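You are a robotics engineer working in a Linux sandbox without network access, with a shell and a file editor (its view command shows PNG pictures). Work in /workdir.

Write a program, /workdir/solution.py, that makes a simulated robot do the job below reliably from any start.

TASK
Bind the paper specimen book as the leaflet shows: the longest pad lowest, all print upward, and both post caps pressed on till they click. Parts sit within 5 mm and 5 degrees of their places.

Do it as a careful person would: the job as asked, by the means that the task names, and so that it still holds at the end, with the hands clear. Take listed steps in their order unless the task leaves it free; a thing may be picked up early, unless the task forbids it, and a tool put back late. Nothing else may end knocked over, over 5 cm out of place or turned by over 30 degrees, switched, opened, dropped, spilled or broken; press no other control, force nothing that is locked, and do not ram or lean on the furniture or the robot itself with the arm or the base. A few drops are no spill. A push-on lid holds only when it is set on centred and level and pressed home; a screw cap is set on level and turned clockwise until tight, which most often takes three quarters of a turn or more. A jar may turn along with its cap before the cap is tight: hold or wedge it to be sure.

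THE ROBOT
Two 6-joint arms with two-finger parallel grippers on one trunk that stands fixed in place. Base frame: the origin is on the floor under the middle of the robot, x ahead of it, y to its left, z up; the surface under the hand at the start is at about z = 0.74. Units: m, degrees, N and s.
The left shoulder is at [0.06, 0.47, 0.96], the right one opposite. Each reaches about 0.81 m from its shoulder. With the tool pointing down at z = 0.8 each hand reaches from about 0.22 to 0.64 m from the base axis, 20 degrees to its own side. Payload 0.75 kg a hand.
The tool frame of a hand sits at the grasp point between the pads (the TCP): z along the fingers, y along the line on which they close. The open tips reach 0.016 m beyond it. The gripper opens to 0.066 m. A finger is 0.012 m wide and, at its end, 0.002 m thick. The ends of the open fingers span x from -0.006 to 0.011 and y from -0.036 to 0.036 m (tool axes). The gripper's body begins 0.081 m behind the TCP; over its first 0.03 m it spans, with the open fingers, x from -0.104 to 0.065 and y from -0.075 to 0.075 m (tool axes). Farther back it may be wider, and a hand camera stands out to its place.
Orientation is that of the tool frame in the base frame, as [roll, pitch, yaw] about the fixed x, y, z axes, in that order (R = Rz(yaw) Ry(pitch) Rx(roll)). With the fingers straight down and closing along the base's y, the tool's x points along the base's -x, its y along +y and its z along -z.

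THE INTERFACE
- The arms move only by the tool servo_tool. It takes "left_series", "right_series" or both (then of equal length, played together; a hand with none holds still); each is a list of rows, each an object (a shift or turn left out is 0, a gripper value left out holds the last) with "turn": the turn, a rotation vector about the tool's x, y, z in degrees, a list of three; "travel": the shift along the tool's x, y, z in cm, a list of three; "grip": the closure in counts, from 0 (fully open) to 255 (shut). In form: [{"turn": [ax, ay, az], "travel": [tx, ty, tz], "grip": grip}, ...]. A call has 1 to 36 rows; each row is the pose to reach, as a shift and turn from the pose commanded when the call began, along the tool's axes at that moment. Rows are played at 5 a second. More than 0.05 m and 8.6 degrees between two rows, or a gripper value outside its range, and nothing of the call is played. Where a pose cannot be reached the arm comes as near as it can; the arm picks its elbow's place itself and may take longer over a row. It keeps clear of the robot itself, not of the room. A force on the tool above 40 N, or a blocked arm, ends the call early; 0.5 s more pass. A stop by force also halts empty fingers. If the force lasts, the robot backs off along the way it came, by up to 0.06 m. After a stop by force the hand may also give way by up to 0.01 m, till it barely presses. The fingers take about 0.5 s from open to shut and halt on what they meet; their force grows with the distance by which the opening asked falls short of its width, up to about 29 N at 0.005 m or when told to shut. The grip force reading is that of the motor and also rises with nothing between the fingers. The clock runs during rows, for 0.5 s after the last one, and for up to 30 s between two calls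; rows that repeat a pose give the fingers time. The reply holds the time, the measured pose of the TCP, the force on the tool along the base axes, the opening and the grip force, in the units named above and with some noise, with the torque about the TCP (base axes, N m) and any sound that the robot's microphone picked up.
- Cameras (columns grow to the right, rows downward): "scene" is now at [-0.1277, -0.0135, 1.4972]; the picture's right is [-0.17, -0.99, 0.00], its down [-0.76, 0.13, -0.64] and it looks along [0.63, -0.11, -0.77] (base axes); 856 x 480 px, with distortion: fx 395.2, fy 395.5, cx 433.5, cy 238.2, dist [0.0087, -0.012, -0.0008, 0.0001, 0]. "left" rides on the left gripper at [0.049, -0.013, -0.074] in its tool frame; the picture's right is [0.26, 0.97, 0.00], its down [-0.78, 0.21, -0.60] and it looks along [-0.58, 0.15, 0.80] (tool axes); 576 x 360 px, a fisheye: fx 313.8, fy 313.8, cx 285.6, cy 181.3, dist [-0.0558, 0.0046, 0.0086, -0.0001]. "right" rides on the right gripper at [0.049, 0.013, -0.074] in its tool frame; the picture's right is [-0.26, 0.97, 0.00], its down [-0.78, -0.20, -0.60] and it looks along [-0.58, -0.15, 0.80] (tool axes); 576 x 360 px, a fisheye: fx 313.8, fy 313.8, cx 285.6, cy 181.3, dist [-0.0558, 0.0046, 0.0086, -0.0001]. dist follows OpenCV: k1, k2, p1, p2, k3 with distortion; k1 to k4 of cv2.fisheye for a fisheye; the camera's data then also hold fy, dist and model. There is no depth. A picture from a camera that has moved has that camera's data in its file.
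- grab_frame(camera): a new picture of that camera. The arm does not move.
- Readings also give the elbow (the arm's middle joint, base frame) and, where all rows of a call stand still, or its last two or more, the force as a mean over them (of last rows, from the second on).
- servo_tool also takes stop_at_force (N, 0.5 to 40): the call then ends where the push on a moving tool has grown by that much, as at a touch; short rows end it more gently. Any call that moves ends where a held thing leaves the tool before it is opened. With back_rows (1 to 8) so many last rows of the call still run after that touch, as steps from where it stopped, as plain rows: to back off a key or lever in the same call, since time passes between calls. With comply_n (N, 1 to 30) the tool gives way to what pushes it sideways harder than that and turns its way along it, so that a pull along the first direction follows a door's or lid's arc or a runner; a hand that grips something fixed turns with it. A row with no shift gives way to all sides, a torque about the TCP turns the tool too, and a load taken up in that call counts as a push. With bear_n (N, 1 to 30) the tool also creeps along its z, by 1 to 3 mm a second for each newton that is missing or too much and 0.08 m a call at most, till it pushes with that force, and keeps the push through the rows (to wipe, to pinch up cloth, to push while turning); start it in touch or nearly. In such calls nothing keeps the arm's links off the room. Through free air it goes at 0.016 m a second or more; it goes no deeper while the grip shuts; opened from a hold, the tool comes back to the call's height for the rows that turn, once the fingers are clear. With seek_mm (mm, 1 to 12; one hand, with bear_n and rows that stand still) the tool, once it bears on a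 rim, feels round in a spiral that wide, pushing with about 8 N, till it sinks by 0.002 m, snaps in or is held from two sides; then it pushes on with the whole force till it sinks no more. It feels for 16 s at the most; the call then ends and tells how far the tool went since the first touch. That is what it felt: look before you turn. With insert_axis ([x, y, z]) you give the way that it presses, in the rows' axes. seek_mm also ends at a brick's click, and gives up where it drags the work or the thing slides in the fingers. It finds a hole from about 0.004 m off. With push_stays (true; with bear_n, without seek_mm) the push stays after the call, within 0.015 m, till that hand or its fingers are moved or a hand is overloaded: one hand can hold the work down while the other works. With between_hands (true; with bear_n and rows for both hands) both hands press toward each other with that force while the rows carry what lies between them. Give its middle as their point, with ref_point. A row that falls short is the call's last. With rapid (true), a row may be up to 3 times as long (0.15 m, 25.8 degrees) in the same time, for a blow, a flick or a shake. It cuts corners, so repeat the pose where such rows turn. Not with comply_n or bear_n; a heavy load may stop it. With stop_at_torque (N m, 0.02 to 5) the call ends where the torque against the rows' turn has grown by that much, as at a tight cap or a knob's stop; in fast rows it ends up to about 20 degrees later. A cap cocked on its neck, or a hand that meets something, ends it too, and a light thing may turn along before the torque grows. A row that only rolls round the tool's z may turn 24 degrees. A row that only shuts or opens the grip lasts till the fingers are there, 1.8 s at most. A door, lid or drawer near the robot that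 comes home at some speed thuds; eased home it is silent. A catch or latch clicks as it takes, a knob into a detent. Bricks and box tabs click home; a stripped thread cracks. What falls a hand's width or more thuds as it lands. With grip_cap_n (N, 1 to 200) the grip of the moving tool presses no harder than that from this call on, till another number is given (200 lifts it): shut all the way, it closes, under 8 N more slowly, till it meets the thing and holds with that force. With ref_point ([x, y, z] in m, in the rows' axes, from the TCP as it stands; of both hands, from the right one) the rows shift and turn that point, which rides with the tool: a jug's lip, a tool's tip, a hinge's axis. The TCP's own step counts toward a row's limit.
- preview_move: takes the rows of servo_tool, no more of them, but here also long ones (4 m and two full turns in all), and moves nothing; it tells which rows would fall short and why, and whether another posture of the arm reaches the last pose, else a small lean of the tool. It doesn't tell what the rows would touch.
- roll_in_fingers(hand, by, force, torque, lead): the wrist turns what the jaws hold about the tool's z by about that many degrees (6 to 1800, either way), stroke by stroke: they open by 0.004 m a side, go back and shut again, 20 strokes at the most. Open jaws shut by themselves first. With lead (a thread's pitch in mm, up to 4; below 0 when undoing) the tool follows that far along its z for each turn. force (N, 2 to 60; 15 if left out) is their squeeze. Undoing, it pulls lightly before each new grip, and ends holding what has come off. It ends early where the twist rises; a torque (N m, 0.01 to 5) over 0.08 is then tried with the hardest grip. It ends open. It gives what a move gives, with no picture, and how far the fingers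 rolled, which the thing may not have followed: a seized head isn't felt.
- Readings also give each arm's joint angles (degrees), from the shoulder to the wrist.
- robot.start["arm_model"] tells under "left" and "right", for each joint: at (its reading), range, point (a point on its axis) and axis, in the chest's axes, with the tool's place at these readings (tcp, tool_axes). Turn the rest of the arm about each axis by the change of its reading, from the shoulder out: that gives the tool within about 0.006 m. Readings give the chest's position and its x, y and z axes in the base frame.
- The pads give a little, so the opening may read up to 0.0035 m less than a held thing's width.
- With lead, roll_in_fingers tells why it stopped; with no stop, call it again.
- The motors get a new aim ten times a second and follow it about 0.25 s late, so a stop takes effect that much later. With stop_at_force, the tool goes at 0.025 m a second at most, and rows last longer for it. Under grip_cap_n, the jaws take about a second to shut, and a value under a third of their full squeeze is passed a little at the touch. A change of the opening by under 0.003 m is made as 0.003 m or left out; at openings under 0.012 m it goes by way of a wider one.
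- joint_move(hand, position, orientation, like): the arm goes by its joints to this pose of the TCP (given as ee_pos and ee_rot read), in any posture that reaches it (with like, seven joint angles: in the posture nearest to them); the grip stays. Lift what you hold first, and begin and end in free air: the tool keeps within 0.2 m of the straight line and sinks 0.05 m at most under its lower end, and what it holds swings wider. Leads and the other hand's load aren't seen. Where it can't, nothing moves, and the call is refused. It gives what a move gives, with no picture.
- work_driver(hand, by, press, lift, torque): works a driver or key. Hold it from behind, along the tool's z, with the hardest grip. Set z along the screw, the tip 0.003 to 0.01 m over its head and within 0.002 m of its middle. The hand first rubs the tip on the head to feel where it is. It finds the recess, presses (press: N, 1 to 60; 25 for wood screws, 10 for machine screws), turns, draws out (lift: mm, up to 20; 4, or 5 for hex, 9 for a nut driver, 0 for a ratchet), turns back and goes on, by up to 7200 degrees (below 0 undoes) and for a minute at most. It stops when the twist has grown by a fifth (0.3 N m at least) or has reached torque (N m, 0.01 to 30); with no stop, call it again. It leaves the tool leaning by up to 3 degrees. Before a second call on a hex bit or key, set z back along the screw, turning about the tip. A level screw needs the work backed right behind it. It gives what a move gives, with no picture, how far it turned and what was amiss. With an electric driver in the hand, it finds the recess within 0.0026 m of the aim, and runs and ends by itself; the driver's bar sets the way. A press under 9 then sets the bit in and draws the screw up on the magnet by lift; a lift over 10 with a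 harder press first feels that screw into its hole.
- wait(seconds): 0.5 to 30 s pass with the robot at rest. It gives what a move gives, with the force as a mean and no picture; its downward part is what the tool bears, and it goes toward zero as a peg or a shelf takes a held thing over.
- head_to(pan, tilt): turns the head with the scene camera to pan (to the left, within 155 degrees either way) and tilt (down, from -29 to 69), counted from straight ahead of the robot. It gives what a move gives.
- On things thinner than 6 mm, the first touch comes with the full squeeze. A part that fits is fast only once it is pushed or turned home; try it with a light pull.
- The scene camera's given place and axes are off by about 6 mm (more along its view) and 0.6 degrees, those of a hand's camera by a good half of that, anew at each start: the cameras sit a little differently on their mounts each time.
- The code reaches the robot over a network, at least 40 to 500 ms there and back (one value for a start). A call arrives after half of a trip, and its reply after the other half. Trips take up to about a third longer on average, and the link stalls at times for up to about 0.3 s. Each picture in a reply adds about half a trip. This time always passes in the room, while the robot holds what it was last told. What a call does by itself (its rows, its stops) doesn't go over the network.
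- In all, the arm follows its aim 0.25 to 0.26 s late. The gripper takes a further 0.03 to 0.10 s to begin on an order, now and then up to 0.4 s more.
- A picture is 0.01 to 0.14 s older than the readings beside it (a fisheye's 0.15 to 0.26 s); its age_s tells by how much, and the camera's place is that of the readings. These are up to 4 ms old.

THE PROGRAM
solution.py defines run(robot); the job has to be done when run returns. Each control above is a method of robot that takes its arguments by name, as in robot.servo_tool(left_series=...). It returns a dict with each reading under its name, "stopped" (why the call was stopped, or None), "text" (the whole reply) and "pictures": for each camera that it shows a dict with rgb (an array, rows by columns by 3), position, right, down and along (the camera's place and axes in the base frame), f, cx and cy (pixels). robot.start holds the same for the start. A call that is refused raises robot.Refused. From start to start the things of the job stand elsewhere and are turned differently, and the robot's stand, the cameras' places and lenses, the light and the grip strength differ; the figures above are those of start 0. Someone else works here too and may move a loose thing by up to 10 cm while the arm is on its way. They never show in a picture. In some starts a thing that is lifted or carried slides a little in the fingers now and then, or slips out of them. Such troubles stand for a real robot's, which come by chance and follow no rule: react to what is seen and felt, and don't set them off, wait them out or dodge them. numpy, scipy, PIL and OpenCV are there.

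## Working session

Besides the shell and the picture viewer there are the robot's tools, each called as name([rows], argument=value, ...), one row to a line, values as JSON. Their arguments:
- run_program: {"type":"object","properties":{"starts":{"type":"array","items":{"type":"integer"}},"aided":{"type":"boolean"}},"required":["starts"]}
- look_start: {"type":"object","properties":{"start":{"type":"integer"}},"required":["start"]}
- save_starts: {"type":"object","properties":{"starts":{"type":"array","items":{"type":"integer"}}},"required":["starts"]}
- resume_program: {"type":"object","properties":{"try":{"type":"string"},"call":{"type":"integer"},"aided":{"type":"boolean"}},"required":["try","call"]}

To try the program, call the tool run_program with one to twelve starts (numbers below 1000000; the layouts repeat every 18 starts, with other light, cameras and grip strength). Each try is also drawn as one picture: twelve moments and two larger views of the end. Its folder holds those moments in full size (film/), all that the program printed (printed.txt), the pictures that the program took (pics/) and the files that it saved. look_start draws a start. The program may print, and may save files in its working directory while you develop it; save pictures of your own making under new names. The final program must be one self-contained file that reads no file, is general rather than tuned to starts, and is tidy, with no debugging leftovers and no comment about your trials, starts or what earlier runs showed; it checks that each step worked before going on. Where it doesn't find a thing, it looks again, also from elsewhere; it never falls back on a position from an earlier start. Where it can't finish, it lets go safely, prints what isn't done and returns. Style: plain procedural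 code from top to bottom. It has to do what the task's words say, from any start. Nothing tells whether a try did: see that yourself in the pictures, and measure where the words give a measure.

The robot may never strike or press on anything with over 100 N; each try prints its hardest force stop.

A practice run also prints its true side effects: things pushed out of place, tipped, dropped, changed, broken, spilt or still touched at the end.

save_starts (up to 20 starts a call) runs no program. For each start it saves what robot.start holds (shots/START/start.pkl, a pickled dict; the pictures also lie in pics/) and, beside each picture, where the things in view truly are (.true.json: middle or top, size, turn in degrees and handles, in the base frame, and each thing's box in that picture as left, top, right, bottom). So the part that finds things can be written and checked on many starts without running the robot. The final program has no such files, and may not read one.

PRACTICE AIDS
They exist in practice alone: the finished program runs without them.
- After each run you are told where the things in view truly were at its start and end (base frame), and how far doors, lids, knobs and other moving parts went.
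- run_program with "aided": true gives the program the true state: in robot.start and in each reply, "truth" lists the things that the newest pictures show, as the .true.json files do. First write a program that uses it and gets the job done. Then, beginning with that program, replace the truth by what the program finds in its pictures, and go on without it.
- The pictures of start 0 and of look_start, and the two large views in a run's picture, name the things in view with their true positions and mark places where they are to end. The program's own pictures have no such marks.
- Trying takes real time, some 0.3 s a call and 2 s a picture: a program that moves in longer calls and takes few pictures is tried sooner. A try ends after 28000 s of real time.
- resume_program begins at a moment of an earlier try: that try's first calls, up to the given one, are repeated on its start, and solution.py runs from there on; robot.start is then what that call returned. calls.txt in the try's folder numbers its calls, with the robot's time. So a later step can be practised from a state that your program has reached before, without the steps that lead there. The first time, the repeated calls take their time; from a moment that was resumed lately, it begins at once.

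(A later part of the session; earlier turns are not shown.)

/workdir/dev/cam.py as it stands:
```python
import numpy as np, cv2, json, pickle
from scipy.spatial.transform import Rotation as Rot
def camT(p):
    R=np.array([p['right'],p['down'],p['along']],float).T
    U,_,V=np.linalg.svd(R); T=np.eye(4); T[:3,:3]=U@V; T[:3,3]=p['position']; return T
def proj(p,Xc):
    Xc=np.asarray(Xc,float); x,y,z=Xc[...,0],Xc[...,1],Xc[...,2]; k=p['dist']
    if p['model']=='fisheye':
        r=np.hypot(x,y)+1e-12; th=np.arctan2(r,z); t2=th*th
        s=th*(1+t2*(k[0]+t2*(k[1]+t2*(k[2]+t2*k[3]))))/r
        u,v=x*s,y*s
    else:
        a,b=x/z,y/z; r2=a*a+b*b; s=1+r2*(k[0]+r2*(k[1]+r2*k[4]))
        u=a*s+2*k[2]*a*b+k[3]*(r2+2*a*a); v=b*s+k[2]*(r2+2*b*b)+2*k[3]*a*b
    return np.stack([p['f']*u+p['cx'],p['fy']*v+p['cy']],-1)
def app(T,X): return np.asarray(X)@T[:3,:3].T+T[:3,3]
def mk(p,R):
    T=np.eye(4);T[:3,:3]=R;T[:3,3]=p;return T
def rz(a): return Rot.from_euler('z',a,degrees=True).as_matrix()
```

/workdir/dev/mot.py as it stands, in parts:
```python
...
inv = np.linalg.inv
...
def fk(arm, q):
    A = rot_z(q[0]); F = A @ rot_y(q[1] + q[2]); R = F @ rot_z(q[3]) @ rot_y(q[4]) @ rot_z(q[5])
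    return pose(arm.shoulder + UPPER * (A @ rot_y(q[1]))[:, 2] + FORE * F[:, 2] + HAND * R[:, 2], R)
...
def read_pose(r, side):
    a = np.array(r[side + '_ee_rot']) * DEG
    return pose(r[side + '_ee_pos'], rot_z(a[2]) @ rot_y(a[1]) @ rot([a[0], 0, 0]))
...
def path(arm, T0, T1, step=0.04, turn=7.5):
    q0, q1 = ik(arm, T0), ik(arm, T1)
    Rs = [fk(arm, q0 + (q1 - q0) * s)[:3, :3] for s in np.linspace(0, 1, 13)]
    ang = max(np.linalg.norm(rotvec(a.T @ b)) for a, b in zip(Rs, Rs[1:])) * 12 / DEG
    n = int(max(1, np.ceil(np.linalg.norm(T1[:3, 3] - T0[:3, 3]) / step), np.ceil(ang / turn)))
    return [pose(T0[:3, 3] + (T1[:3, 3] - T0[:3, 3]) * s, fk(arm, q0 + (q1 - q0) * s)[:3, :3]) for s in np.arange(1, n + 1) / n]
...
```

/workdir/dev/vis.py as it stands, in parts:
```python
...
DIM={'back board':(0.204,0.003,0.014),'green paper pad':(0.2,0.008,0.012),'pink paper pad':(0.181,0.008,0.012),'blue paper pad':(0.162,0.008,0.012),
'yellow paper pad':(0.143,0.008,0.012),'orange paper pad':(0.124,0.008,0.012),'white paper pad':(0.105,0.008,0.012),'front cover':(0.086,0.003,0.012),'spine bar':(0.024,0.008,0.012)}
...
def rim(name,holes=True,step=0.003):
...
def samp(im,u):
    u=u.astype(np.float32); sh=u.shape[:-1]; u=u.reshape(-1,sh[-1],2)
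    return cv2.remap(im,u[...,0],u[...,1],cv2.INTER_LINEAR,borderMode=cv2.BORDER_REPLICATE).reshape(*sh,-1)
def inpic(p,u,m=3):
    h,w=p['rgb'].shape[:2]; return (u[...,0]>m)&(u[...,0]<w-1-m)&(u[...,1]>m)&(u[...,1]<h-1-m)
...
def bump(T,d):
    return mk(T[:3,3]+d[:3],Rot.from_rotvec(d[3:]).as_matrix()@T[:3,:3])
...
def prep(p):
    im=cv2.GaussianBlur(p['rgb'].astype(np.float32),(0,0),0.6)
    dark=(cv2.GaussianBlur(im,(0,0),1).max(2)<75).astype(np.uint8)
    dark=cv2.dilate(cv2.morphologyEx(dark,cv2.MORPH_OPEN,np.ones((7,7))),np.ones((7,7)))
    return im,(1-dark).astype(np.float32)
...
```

```bash
cd /workdir; cat > dev/an4.py <<'EOF'
import sys; sys.path.insert(0,'dev')
from cam import *; import mot
from scipy.optimize import least_squares
np.set_printoptions(precision=2,suppress=True,linewidth=200)
out=pickle.load(open('cal.pkl','rb'))
def ex(v): return mk(v[:3],Rot.from_rotvec(v[3:6]).as_matrix())
def lg(T): return np.r_[T[:3,3],Rot.from_matrix(T[:3,:3]).as_rotvec()]
for (s,h),o in out.items():
    E=[e for e in o['E'] if e['n']>200]
    arm=mot.Record(shoulder=np.array([0.06,0.47 if h=='left' else -0.47,0.96]))
    Xn=[np.linalg.inv(e['T'])@camT(e['pic']) for e in E]
    if s==0: print(np.round(np.mean(Xn,0),4),np.std(Xn,0).max())
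    X0=Xn[0]
    def tq(q):
        T=mot.fk(arm,q); r=np.hypot(*(T[:2,3]-arm.shoulder[:2])); f=q[1]+q[2]
        return np.sin(q[1]),np.sin(f),np.sin(f+q[4])
    def model(x,q,lev):
        d=x[6:12].copy()
        if lev>=1:
            a,b,c=tq(q); d[1]+=x[12]*(a+0.7*b); d[2]+=x[13]*b; d[4]+=x[14]*c
        if lev>=2: d+=x[15:21]*(q-qm)
        return mot.fk(arm,q+d)@ex(x[:6])
    qm=np.mean([e['q'] for e in E],0)
    for lev in (0,1,2):
        def res(x): 
            r=[]
            for e in E:
                Tt=e['Tc']@np.linalg.inv(X0); Tm=model(x,e['q'],lev)
                r.append(np.r_[(Tt-Tm)[:3,3]*1000,Rot.from_matrix(Tt[:3,:3]@Tm[:3,:3].T).as_rotvec(degrees=True)*4])
            return np.r_[np.ravel(r),x*5]
        f=least_squares(res,np.zeros(21),loss='soft_l1'); r=f.fun[:-21].reshape(-1,6)/[1,1,1,4,4,4]; x=f.x
        print(s,h,lev,'rms',1.48*np.median(np.abs(r),0),'X',x[:3]*1000,np.degrees(x[3:6]),'dq',np.degrees(x[6:12]),np.degrees(x[12:15]) if lev else '',x[15:]*100 if lev>1 else '')
EOF
python3 dev/an4.py
```

```text
[[ 0.26 -0.78 -0.58  0.05]
 [ 0.97  0.21  0.15 -0.01]
 [-0.   -0.6   0.8  -0.07]
 [ 0.    0.    0.    1.  ]] 0.0007051405198197127
0 left 0 rms [1.24 0.8  0.85 0.16 0.24 0.13] X [-3.18  5.33  0.94] [-0.02 -0.19  0.6 ] dq [-0.94  0.14 -0.29  1.61 -0.45  0.6 ]  
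0 left 1 rms [1.36 0.69 0.93 0.14 0.25 0.13] X [-3.23  5.31  1.07] [-0.01 -0.19  0.6 ] dq [-0.94  0.02 -0.9   1.61 -0.45  0.6 ] [ 0.07  0.67 -0.02] 
0 left 2 rms [1.26 0.52 0.92 0.14 0.24 0.22] X [-3.5   5.18  3.1 ] [-0.03 -0.18  0.59] dq [-0.95  1.02 -1.66  1.61 -0.2   0.59] [-0.77  1.3  -0.95] [ 0.73  0.7  -0.66 -0.36 -1.9   0.1 ]
[[-0.26 -0.78 -0.58  0.05]
 [ 0.97 -0.2  -0.15  0.01]
 [ 0.   -0.6   0.8  -0.07]
 [ 0.    0.    0.    1.  ]] 0.0007345138687118548
0 right 0 rms [0.89 1.04 1.07 0.22 0.22 0.1 ] X [-1.82 -1.79  2.96] [ 0.08 -0.04  1.51] dq [-1.37 -0.06 -0.07  3.2   0.39  1.51]  
0 right 1 rms [0.59 1.02 1.02 0.2  0.23 0.11] X [-1.72 -1.68  1.19] [ 0.09 -0.04  1.51] dq [-1.38  0.83 -1.98  3.2   0.04  1.51] [-0.62  2.3  -0.65] 
0 right 2 rms [0.69 1.   0.89 0.2  0.19 0.1 ] X [-1.78 -1.73  1.58] [ 0.11 -0.05  1.5 ] dq [-1.39  1.01 -1.54  3.21  0.06  1.5 ] [-0.81  1.83 -1.13] [ 0.1   0.14 -0.4   0.29 -1.06  0.02]
7 left 0 rms [0.85 1.15 0.86 0.23 0.28 0.1 ] X [ 0.36 -1.75 -3.42] [-0.01 -0.01 -0.02] dq [-1.14 -0.4   0.94  2.34 -1.88 -0.02]  
7 left 1 rms [0.85 1.24 0.36 0.18 0.2  0.1 ] X [ 0.23 -1.73 -2.63] [-0.02 -0.02 -0.03] dq [-1.16 -0.96  1.21  2.35 -1.82 -0.03] [ 0.38 -0.34 -0.44] 
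7 left 2 rms [0.81 0.97 0.4  0.17 0.21 0.11] X [ 0.14 -1.71 -2.75] [-0.02 -0.02 -0.03] dq [-1.16 -0.94  2.21  2.35 -1.9  -0.03] [ 0.35 -1.37 -0.87] [ 0.21 -0.24 -0.58  0.34 -0.63  0.01]
7 right 0 rms [0.99 1.65 0.98 0.28 0.41 0.12] X [ 1.61  2.42 -1.78] [ 0.19  0.26 -0.93] dq [ 0.05  1.03 -1.15 -1.79  1.71 -0.93]  
7 right 1 rms [1.13 0.97 1.1  0.22 0.49 0.13] X [ 1.27  2.53 -2.39] [ 0.16  0.2  -0.93] dq [ 0.05  0.91  1.5  -1.82  1.59 -0.93] [ 0.18 -2.95 -1.04] 
7 right 2 rms [0.92 1.28 1.14 0.23 0.47 0.11] X [ 1.22  2.63 -1.28] [ 0.17  0.23 -0.94] dq [ 0.04 -0.1  -1.07 -1.81  1.88 -0.94] [ 1.   -0.34 -0.54] [ 0.11 -0.32  1.47  0.78  0.41 -0.05]
13 left 0 rms [1.81 1.85 1.55 0.37 0.52 0.2 ] X [ 4.94 -0.22 -7.46] [-0.03 -0.43 -1.09] dq [-3.63  0.95 -0.24  8.82 -0.48 -1.09]  
13 left 1 rms [1.38 2.34 1.52 0.26 0.27 0.21] X [ 5.    0.21 -8.53] [-0.09 -0.45 -1.09] dq [-3.58  0.7   2.29  8.87 -0.79 -1.09] [ 0.41 -2.95 -2.62] 
13 left 2 rms [1.27 2.66 1.44 0.33 0.26 0.26] X [ 5.2   0.13 -8.68] [-0.08 -0.46 -1.08] dq [-3.58  0.33  0.79  8.84 -0.67 -1.08] [ 0.81 -1.38 -1.65] [-0.53  0.21  1.39  0.13  1.82  0.  ]
13 right 0 rms [0.81 1.97 1.23 0.23 0.23 0.1 ] X [-0.04  2.05 -4.59] [ 0.05 -0.33  0.3 ] dq [-0.66  0.52 -0.96  0.34  2.52  0.3 ]  
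13 right 1 rms [0.7  0.9  0.52 0.25 0.18 0.11] X [ 0.21  2.34 -7.01] [ 0.15 -0.55  0.31] dq [-0.66  1.39  1.03  0.28  2.46  0.31] [-0.3  -2.4  -1.25] 
13 right 2 rms [1.01 0.98 0.87 0.28 0.19 0.13] X [ 0.65  2.5  -7.25] [ 0.21 -0.56  0.28] dq [-0.69  1.77 -0.86  0.36  2.7   0.28] [-0.43 -0.71  1.62] [-0.25  1.36  1.9   0.68  3.94  0.05]
```

```bash
cd /workdir; cat > dev/an5.py <<'EOF'
from vis import *
np.set_printoptions(precision=2,suppress=True,linewidth=200)
out=pickle.load(open('cal.pkl','rb'))
res={}; best={}
for (s,h),o in out.items():
    for e in o['E']:
        p=e['pic']; im=p['rgb'].astype(np.float32); free=prep(p)[1]
        g=np.random.default_rng(0).uniform([0.28,-.5,.74],[0.62,.5,.74],(6000,3)); X=app(np.linalg.inv(e['Tc']),g); u=proj(p,X); ok=(X[:,2]>0.02)&inpic(p,u)
        v=samp(im,u[None,ok])[0]; tab=np.median(v[v.max(1)>80],0)
        for k,T in o['To'].items():
            L,t,ee=DIM[k]; g=np.stack(np.meshgrid(np.linspace(-ee+0.004,L-ee-0.004,12),np.linspace(-0.022,0.022,5),[t]),-1).reshape(-1,3)
            X=app(np.linalg.inv(e['Tc'])@T,g); u=proj(p,X); ok=(X[:,2]>0.02)&inpic(p,u)
            if ok.sum()<30: continue
            f=samp(free,u[None,ok])[0,:,0]>0.9
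            if f.sum()<30: continue
            c=np.median(samp(im,u[None,ok])[0][f],0); v=np.log(c/tab); res.setdefault(k,[]).append([v[0]-v[1],v[2]-v[1],v.mean(),tab.mean()])
            d=np.linalg.norm(X,axis=1).mean()+0.3*(1-f.sum()/60)
            if e['res']<0.2 and d<best.get(k,(9,))[0]: best[k]=(d,p,np.linalg.inv(e['Tc'])@T)
for k,v in res.items(): print(k,len(v),*np.percentile(v,[3,50,97],axis=0))
ims=[]
for k,(d,p,T) in best.items():
    L,t,e=DIM[k]; xs=np.arange(-0.02,0.2,0.00025); ys=np.arange(0.034,-0.034,-0.00025)
    g=np.stack(np.meshgrid(xs,ys,[t]),-1)[:,:,0]; im=samp(p['rgb'],proj(p,app(T,g)))[...,::-1].copy()
    for P in rim(k)[0]: cv2.circle(im,(int(round((P[0]+0.02)/0.00025)),int(round((0.034-P[1])/0.00025))),1,(0,0,255),-1)
    ims.append(im)
ims.append(ims[0]*0)
cv2.imwrite('v.png',np.vstack([np.hstack(ims[i:i+2]) for i in range(0,10,2)]))
EOF
python3 dev/an5.py
```

```text
pink paper pad 70 [  0.07   0.06   0.24 134.48] [  0.15   0.08   0.33 165.19] [  0.2    0.12   0.45 184.27]
orange paper pad 48 [  0.12  -0.39   0.08 133.43] [  0.19  -0.21   0.19 164.26] [  0.24  -0.15   0.35 184.98]
yellow paper pad 68 [  0.02  -0.34   0.21 128.39] [  0.04  -0.22   0.33 161.85] [  0.07  -0.14   0.51 181.52]
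front cover 36 [ -0.14   0.13  -0.17 117.96] [ -0.12   0.19  -0.07 164.37] [ -0.09   0.25  -0.   178.65]
back board 37 [ -0.2    0.18  -0.22 117.36] [ -0.16   0.21  -0.1  149.66] [ -0.12   0.28   0.03 178.8 ]
blue paper pad 61 [ -0.09   0.03   0.27 120.6 ] [ -0.08   0.11   0.33 151.88] [ -0.07   0.13   0.47 178.77]
white paper pad 61 [  0.02   0.     0.34 121.58] [  0.03   0.02   0.43 154.78] [  0.05   0.04   0.57 181.5 ]
spine bar 52 [  0.34  -0.1   -0.18 118.71] [  0.56  -0.04  -0.02 151.2 ] [  0.85  -0.01   0.13 181.49]
green paper pad 63 [ -0.12  -0.14   0.21 118.98] [ -0.1   -0.11   0.27 151.88] [ -0.08  -0.09   0.36 182.  ]
```

View /workdir/v.png

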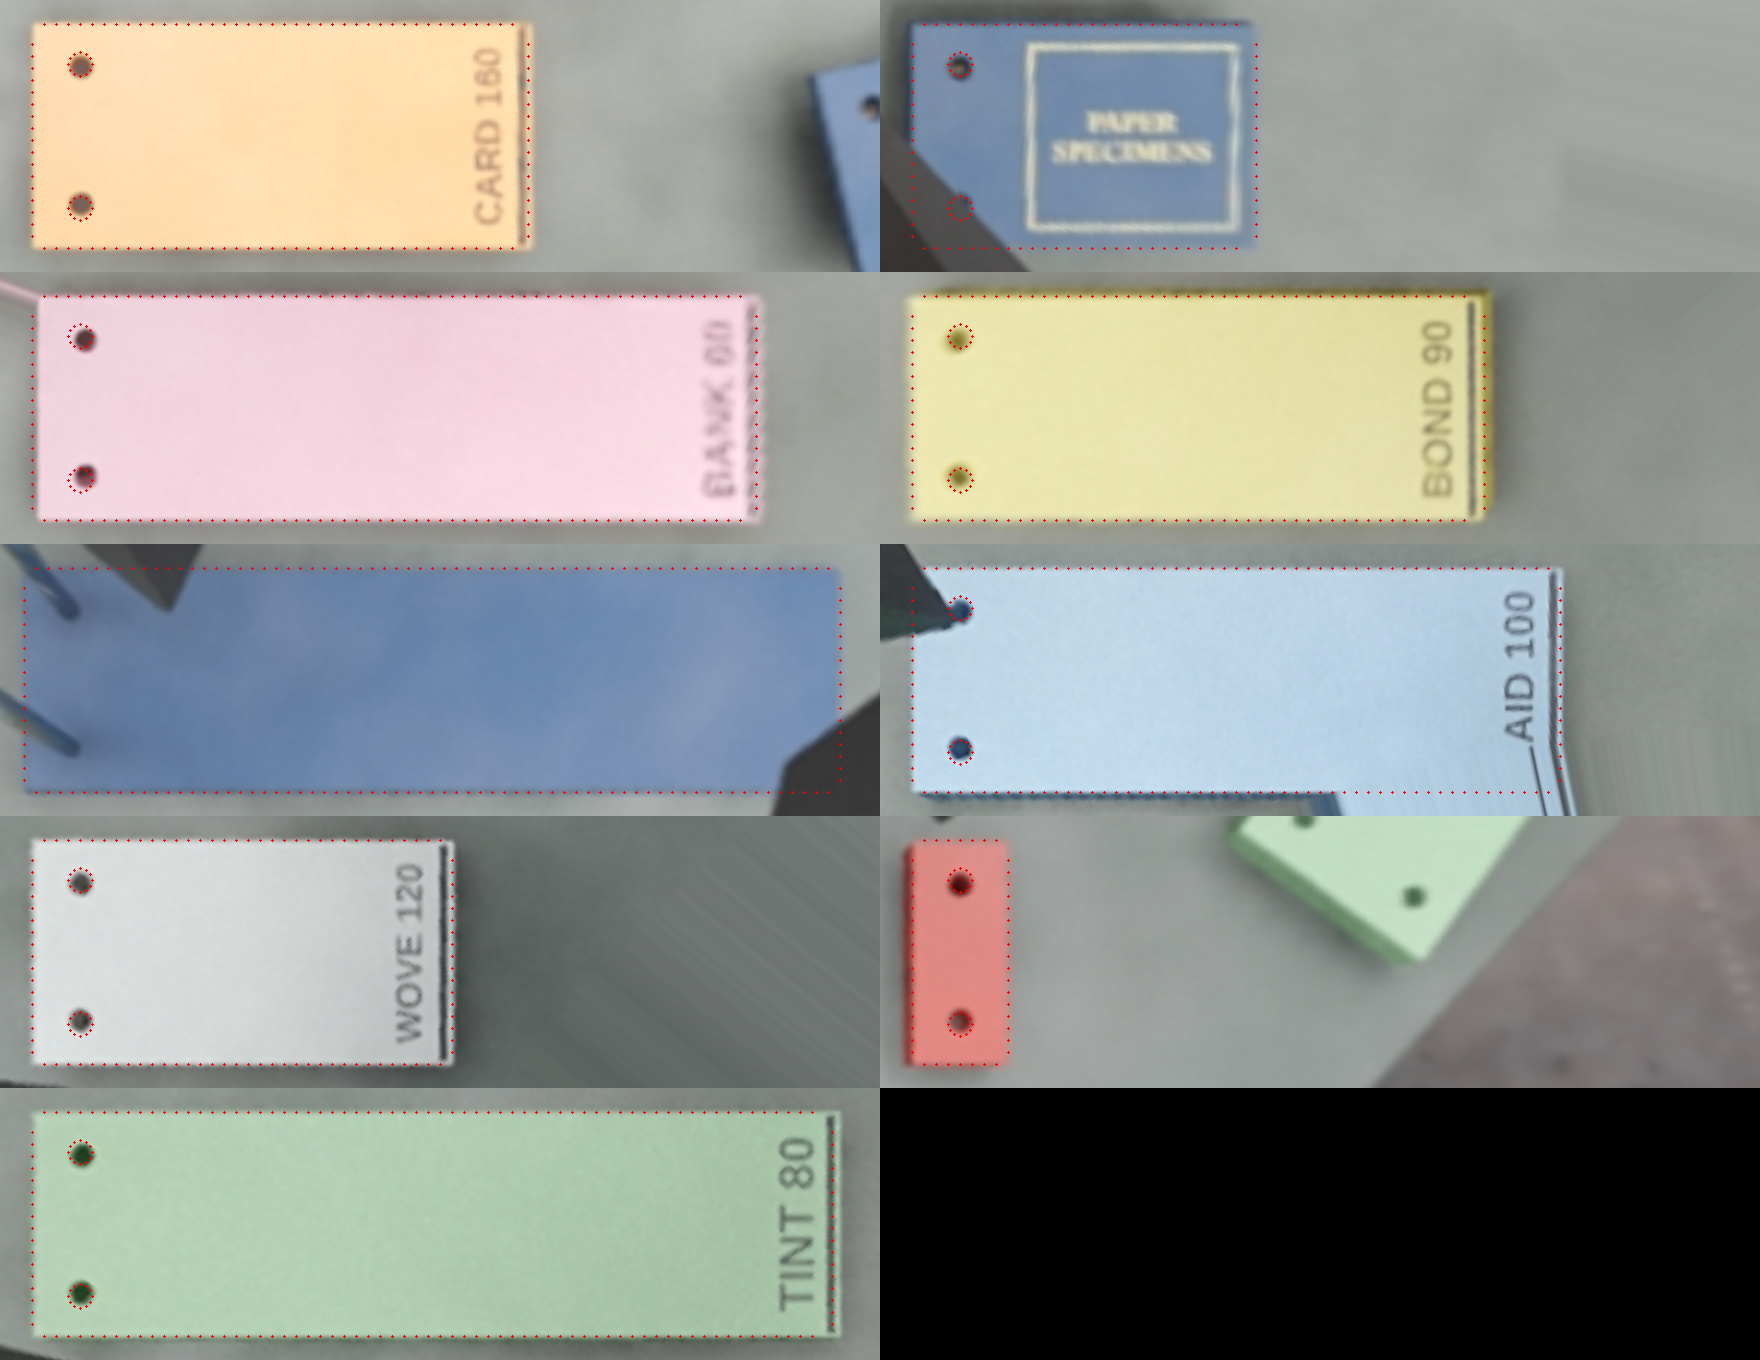

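```bash
cd /workdir; cat > dev/an6.py <<'EOF'
from vis import *
np.set_printoptions(precision=4,suppress=True,linewidth=200)
# picture of each start mapped onto the inner planes of both fingers, through the nominal camera
rows=[]
for h in ('left','right'):
    acc={1:[],-1:[]}
    for s in range(18):
        d=pickle.load(open(f'shots/{s}/start.pkl','rb')); p=d['pictures'][h]; m=d['arm_model'][h]
        Tt=mk(np.array(m['tcp'])+d['chest position'],np.array(m['tool_axes']).T); X=np.linalg.inv(Tt)@camT(p)
        if s<3: print(h,X[:3,3],X[:3,2],p['f'],p['cx'],p['cy'])
        for sg in (1,-1):
            xs=np.arange(-0.03,0.03,0.000125); zs=np.arange(-0.035,0.025,0.000125)
            g=np.stack(np.meshgrid(xs,[sg*0.033],zs),-1)[0].transpose(1,0,2)
            acc[sg].append(samp(p['rgb'],proj(p,app(np.linalg.inv(X),g)))[...,::-1].astype(np.float32))
    r=[]
    for sg in (1,-1):
        for im in (np.mean(acc[sg],0),acc[sg][0]):
            im=(255*(im/255)**0.6).astype(np.uint8).copy()
            for x in np.arange(-0.03,0.03,0.005):
                for z in np.arange(-0.035,0.025,0.005): cv2.circle(im,(int(round((x+0.03)/0.000125)),int(round((z+0.035)/0.000125))),3 if abs(x)<1e-6 and abs(z)<1e-6 else 1,(0,0,255),-1)
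            r.append(im)
    rows.append(np.hstack(r))
cv2.imwrite('v.png',np.vstack(rows))
EOF
python3 dev/an6.py
```

```text
left [ 0.0494 -0.014  -0.0735] [-0.5771  0.1531  0.8021] 313.8 285.6 181.3
left [ 0.0496 -0.0143 -0.0736] [-0.5765  0.1538  0.8025] 313.8 285.6 181.3
left [ 0.0493 -0.0141 -0.0735] [-0.5764  0.1516  0.803 ] 313.8 285.6 181.3
right [ 0.049   0.0133 -0.0743] [-0.5776 -0.1526  0.802 ] 313.8 285.6 181.3
right [ 0.0489  0.0132 -0.0742] [-0.5772 -0.152   0.8023] 313.8 285.6 181.3
right [ 0.0491  0.0134 -0.0743] [-0.5761 -0.1537  0.8028] 313.8 285.6 181.3
```

View /workdir/v.png

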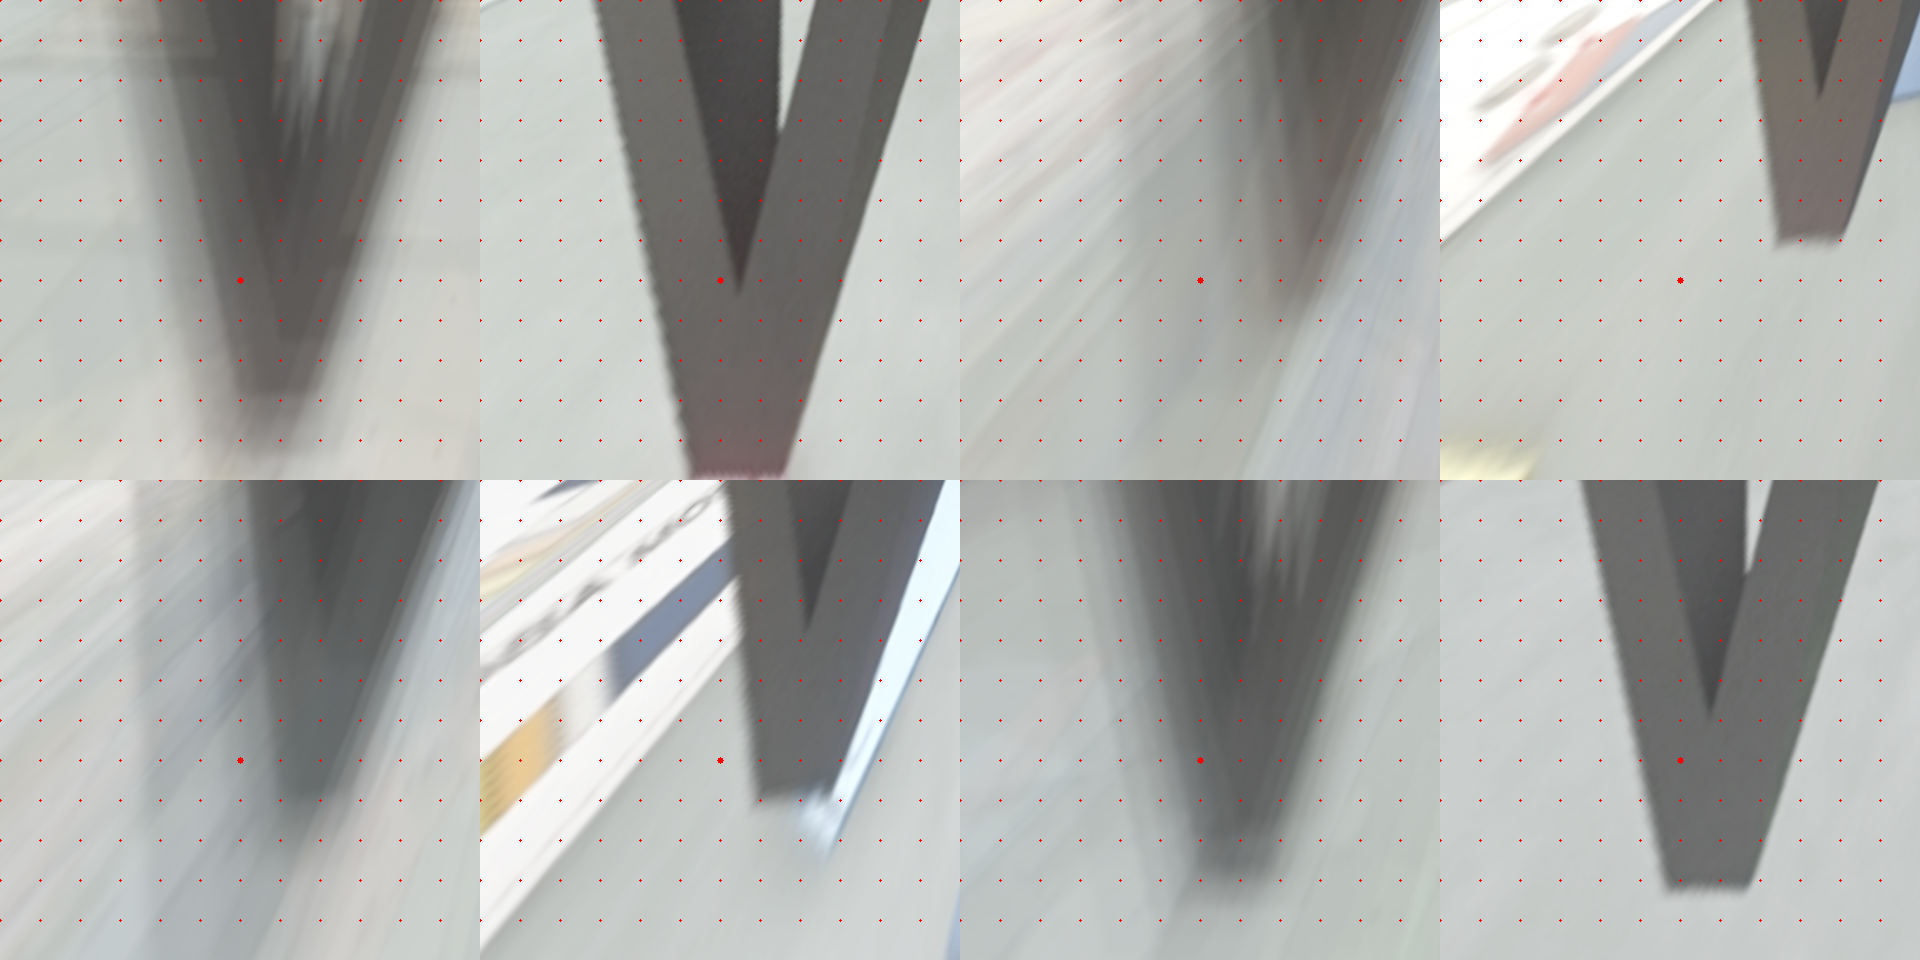

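```bash
cd /workdir; cat > dev/an7.py <<'EOF'
from vis import *
cs=[];bs=[]
for s in range(18):
    d=pickle.load(open(f'shots/{s}/start.pkl','rb')); p=d['pictures']['scene']; Ti=np.linalg.inv(camT(p))
    for t in json.load(open(f'shots/{s}/pics/000_scene.true.json'))['things']:
        u=proj(p,app(Ti,t['centre'])).astype(int)
        if t['name']=='post cap': cs.append(cv2.resize(p['rgb'][u[1]-12:u[1]+12,u[0]-12:u[0]+12,::-1],None,fx=5,fy=5,interpolation=cv2.INTER_CUBIC))
top=np.vstack([np.hstack(cs[i:i+12]) for i in (0,12,24)])
D=pickle.load(open('runs/005_start13/log2.pkl','rb')); im=D['scenes'][0]['pictures']['scene']['rgb'][...,::-1]
cv2.imwrite('v.png',np.vstack([top,cv2.resize(im,(1440,807),interpolation=cv2.INTER_CUBIC)]))
print({k:v for k,v in D['scenes'][0]['pictures']['scene'].items() if k!='rgb'})
EOF
python3 dev/an7.py; df -h /workdir | tail -1
```

```text
{'position': array([-1.2620e-01, -1.0000e-04,  1.4978e+00]), 'right': array([-0.001, -1.   ,  0.   ]), 'down': array([-7.651e-01,  7.000e-04, -6.439e-01]), 'along': array([ 6.439e-01, -6.000e-04, -7.651e-01]), 'f': 399.6, 'cx': 433.5, 'cy': 238.2, 'fy': 399.9, 'dist': array([ 0.0087, -0.012 , -0.0008,  0.0001,  0.    ]), 'model': 'radial', 'age_s': 0.024}
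/dev/vda        252G  1.8G   80G   3% /
```

View /workdir/v.png

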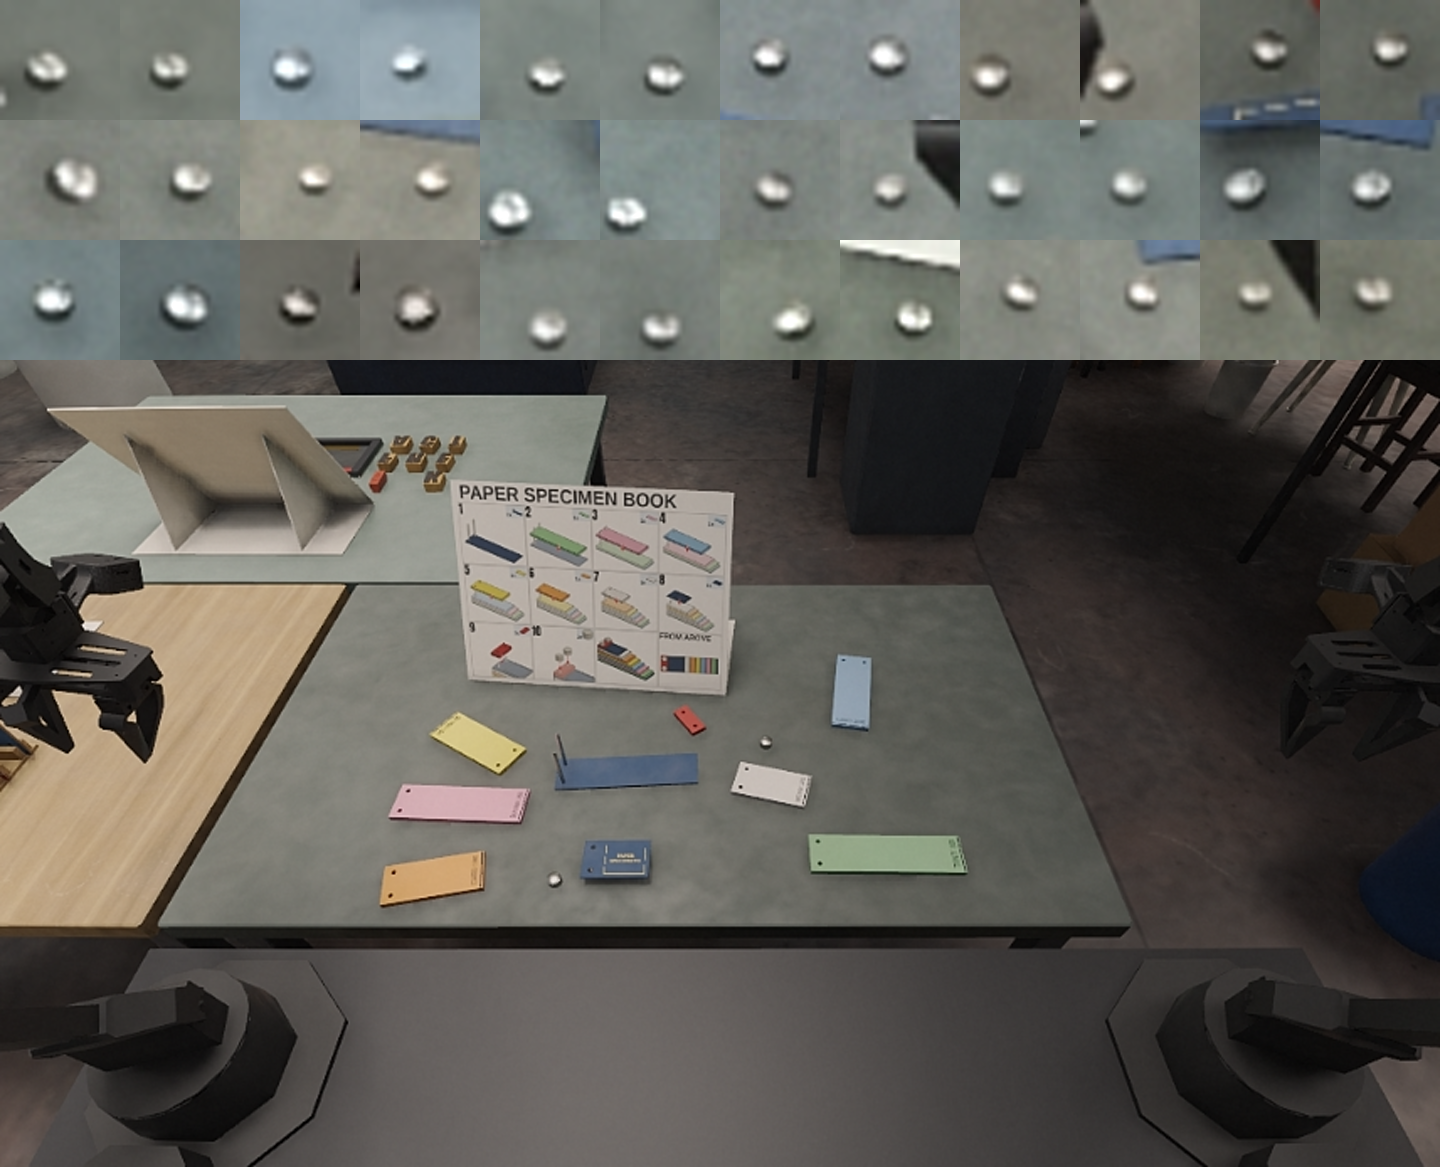

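```bash
cd /workdir; cat > dev/an8.py <<'EOF'
from vis import *
from scipy.optimize import least_squares
import mot
np.set_printoptions(precision=2,suppress=True,linewidth=200)
def fpts(g,d=np.arange(0.002,0.034,0.002)):
    x1,x2,s1,s2,a,t0,s3,zt=g; P=[];Q=[]
    for sg in (1,-1):
        y=sg*(0.033+a)
        for dd in d:
            P.append([x1-s1*dd,y,zt-dd]); Q.append([x1-s1*(dd+1e-3),y,zt-dd-1e-3])
            P.append([x2+s2*dd,y+sg*(t0+s3*dd),zt-dd]); Q.append([x2+s2*(dd+1e-3),y+sg*(t0+s3*(dd+1e-3)),zt-dd-1e-3])
        for f in np.linspace(.2,.8,7): P.append([x1+(x2-x1)*f,y,zt]);Q.append([x1+(x2-x1)*f+1e-3,y,zt])
    return np.array(P),np.array(Q)
g=np.array([-0.002,0.008,0.22,0.3,0.001,0.002,0.1,0.016])
data=[]
for h in ('left','right'):
    for s in range(18):
        d=pickle.load(open(f'shots/{s}/start.pkl','rb')); p=d['pictures'][h]; m=d['arm_model'][h]
        Tt=mot.read_pose(d,h); X=np.linalg.inv(Tt)@camT(p); im=cv2.GaussianBlur(p['rgb'].astype(np.float32).max(2),(0,0),.7)
        data.append(dict(p=p,X=X,im=im,e=np.zeros(6)))
def uv(D,g,e):
    P,Q=fpts(g); Ti=np.linalg.inv(bump(D['X'],e)); u=proj(D['p'],app(Ti,P)); t=proj(D['p'],app(Ti,Q))-u
    n=np.stack([t[:,1],-t[:,0]],1); n/=np.linalg.norm(n,axis=1)[:,None]
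    C=P.copy(); C[:,0]=0.004; C[:,1]=np.sign(C[:,1])*0.0345; C[:,2]-=0.002
    n*=np.sign(((u-proj(D['p'],app(Ti,C)))*n).sum(1))[:,None]; return u,n
for D in data:
    G=np.stack(np.meshgrid(*[np.arange(-.007,.0071,.001)]*2,np.arange(-.006,.0061,.002)),-1).reshape(-1,3); u,n=uv(D,g,np.zeros(6)); P=fpts(g)[0]
    U=proj(D['p'],app(np.linalg.inv(D['X']),P[None]-G[:,None]))
    sc=np.clip(samp(D['im'],U+3*n)-samp(D['im'],U-3*n),-60,60).sum((1,2)); D['e'][:3]=G[sc.argmax()]
for reach in (8,5,3,2):
    for D in data:
        u,n=uv(D,g,D['e']); s=np.arange(-reach,reach+.1,.25); pr=samp(D['im'],u[:,None]+s[None,:,None]*n[:,None])[...,0]; gr=pr[:,4:]-pr[:,:-4]
        D['u']=u+s[2:-2][gr.argmax(1)][:,None]*n; D['w']=(gr.max(1)>10)*1.; D['n']=n
    def res(x):
        gg=x[:8]; r=[(gg[7]-0.016)/0.0001,(gg[4]+gg[5]-0.003)/0.0005]
        for i,D in enumerate(data):
            e=x[8+6*i:14+6*i]; u=proj(D['p'],app(np.linalg.inv(bump(D['X'],e)),fpts(gg)[0])); r+=list(((D['u']-u)*D['n']).sum(1)*D['w']/0.5)+list(e/([.002]*3+[.004]*3))
        return np.array(r)
    x0=np.r_[g,np.concatenate([D['e'] for D in data])]; nr=len(fpts(g)[0])+6; S=np.zeros((2+nr*36,len(x0))); S[:,:8]=1
    for i in range(36): S[2+nr*i:2+nr*(i+1),8+6*i:14+6*i]=1
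    f=least_squares(res,x0,loss='soft_l1',jac_sparsity=S,x_scale='jac',max_nfev=25); g=f.x[:8]
    for i,D in enumerate(data): D['e']=f.x[8+6*i:14+6*i]
    print(np.round(g*1000,2),np.median(np.abs(f.fun))*.5)
E=np.array([D['e'] for D in data])*([1000]*3+[57.3]*3); print(E[:18].mean(0),E[18:].mean(0),E.std(0)); print(E[[0,18,7,25,13,31]])
# friction
out=pickle.load(open('cal.pkl','rb'))
for j in range(6):
    A=[];b=[]
    for (s,h),o in out.items():
        arm=mot.Record(shoulder=np.array([0.06,0.47 if h=='left' else -0.47,0.96]))
        for e in o['E']:
            q=e['q']; sg=np.sign(e['qc'][j]-e['q0'][j]); 
            if abs(e['qc'][j]-e['q0'][j])<0.07: continue
            r=0.3058*np.sin(q[1])+0.3*np.sin(q[1]+q[2]) if j!=2 else np.sin(q[1]+q[2])
            A.append([1,r,sg,sg*r]); b.append(np.degrees(e['qc'][j]-q[j]))
    A=np.array(A);b=np.array(b); c=np.linalg.lstsq(A,b,rcond=None)[0]; print(j,c,(A@c-b).std().round(2))
EOF
time python3 dev/an8.py
```

```text
[  0.16  10.49 168.87 271.06  -0.29  -0.32 189.73  15.97] 0.20145498293962869
[ -0.47  10.33 169.18 250.42   0.11  -1.57 267.89  16.01] 0.20390886978279182
[ -0.51  10.27 168.58 251.58   0.12  -1.51 268.55  16.01] 0.21326525457367607
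[ -0.51  10.27 169.2  251.84   0.13  -1.55 266.28  16.02] 0.2242810399137151
[-0.69  4.15 -0.58  1.15 -0.1   0.18] [ 0.57 -3.24 -0.48 -1.31  0.07 -0.24] [2.37 4.15 2.95 1.29 0.35 0.31]
[[-2.01  6.5   1.54  0.72 -0.16  0.2 ]
 [-0.3  -3.84  2.8  -1.08  0.   -0.16]
 [ 1.47  1.27 -3.47  1.66  0.1   0.26]
 [ 2.43 -0.61 -0.13 -1.79  0.34 -0.12]
 [ 4.46  2.84 -3.94  1.31  0.64  0.13]
 [ 1.49 -0.76 -5.87 -1.73 -0.04 -0.27]]
0 [-0.08  0.17  0.21 -0.1 ] 0.11
1 [-0.02 -2.91  0.3   1.85] 0.19
2 [ 0.51 -0.93 -0.32  0.8 ] 0.3
3 [ 0.17 -0.43  0.22 -0.13] 0.15
4 [ 0.1  -0.13  0.1   0.22] 0.22
5 [-0.08  0.19  0.44 -0.44] 0.2
real	0m7.804s
user	0m7.551s
sys	0m0.348s
```

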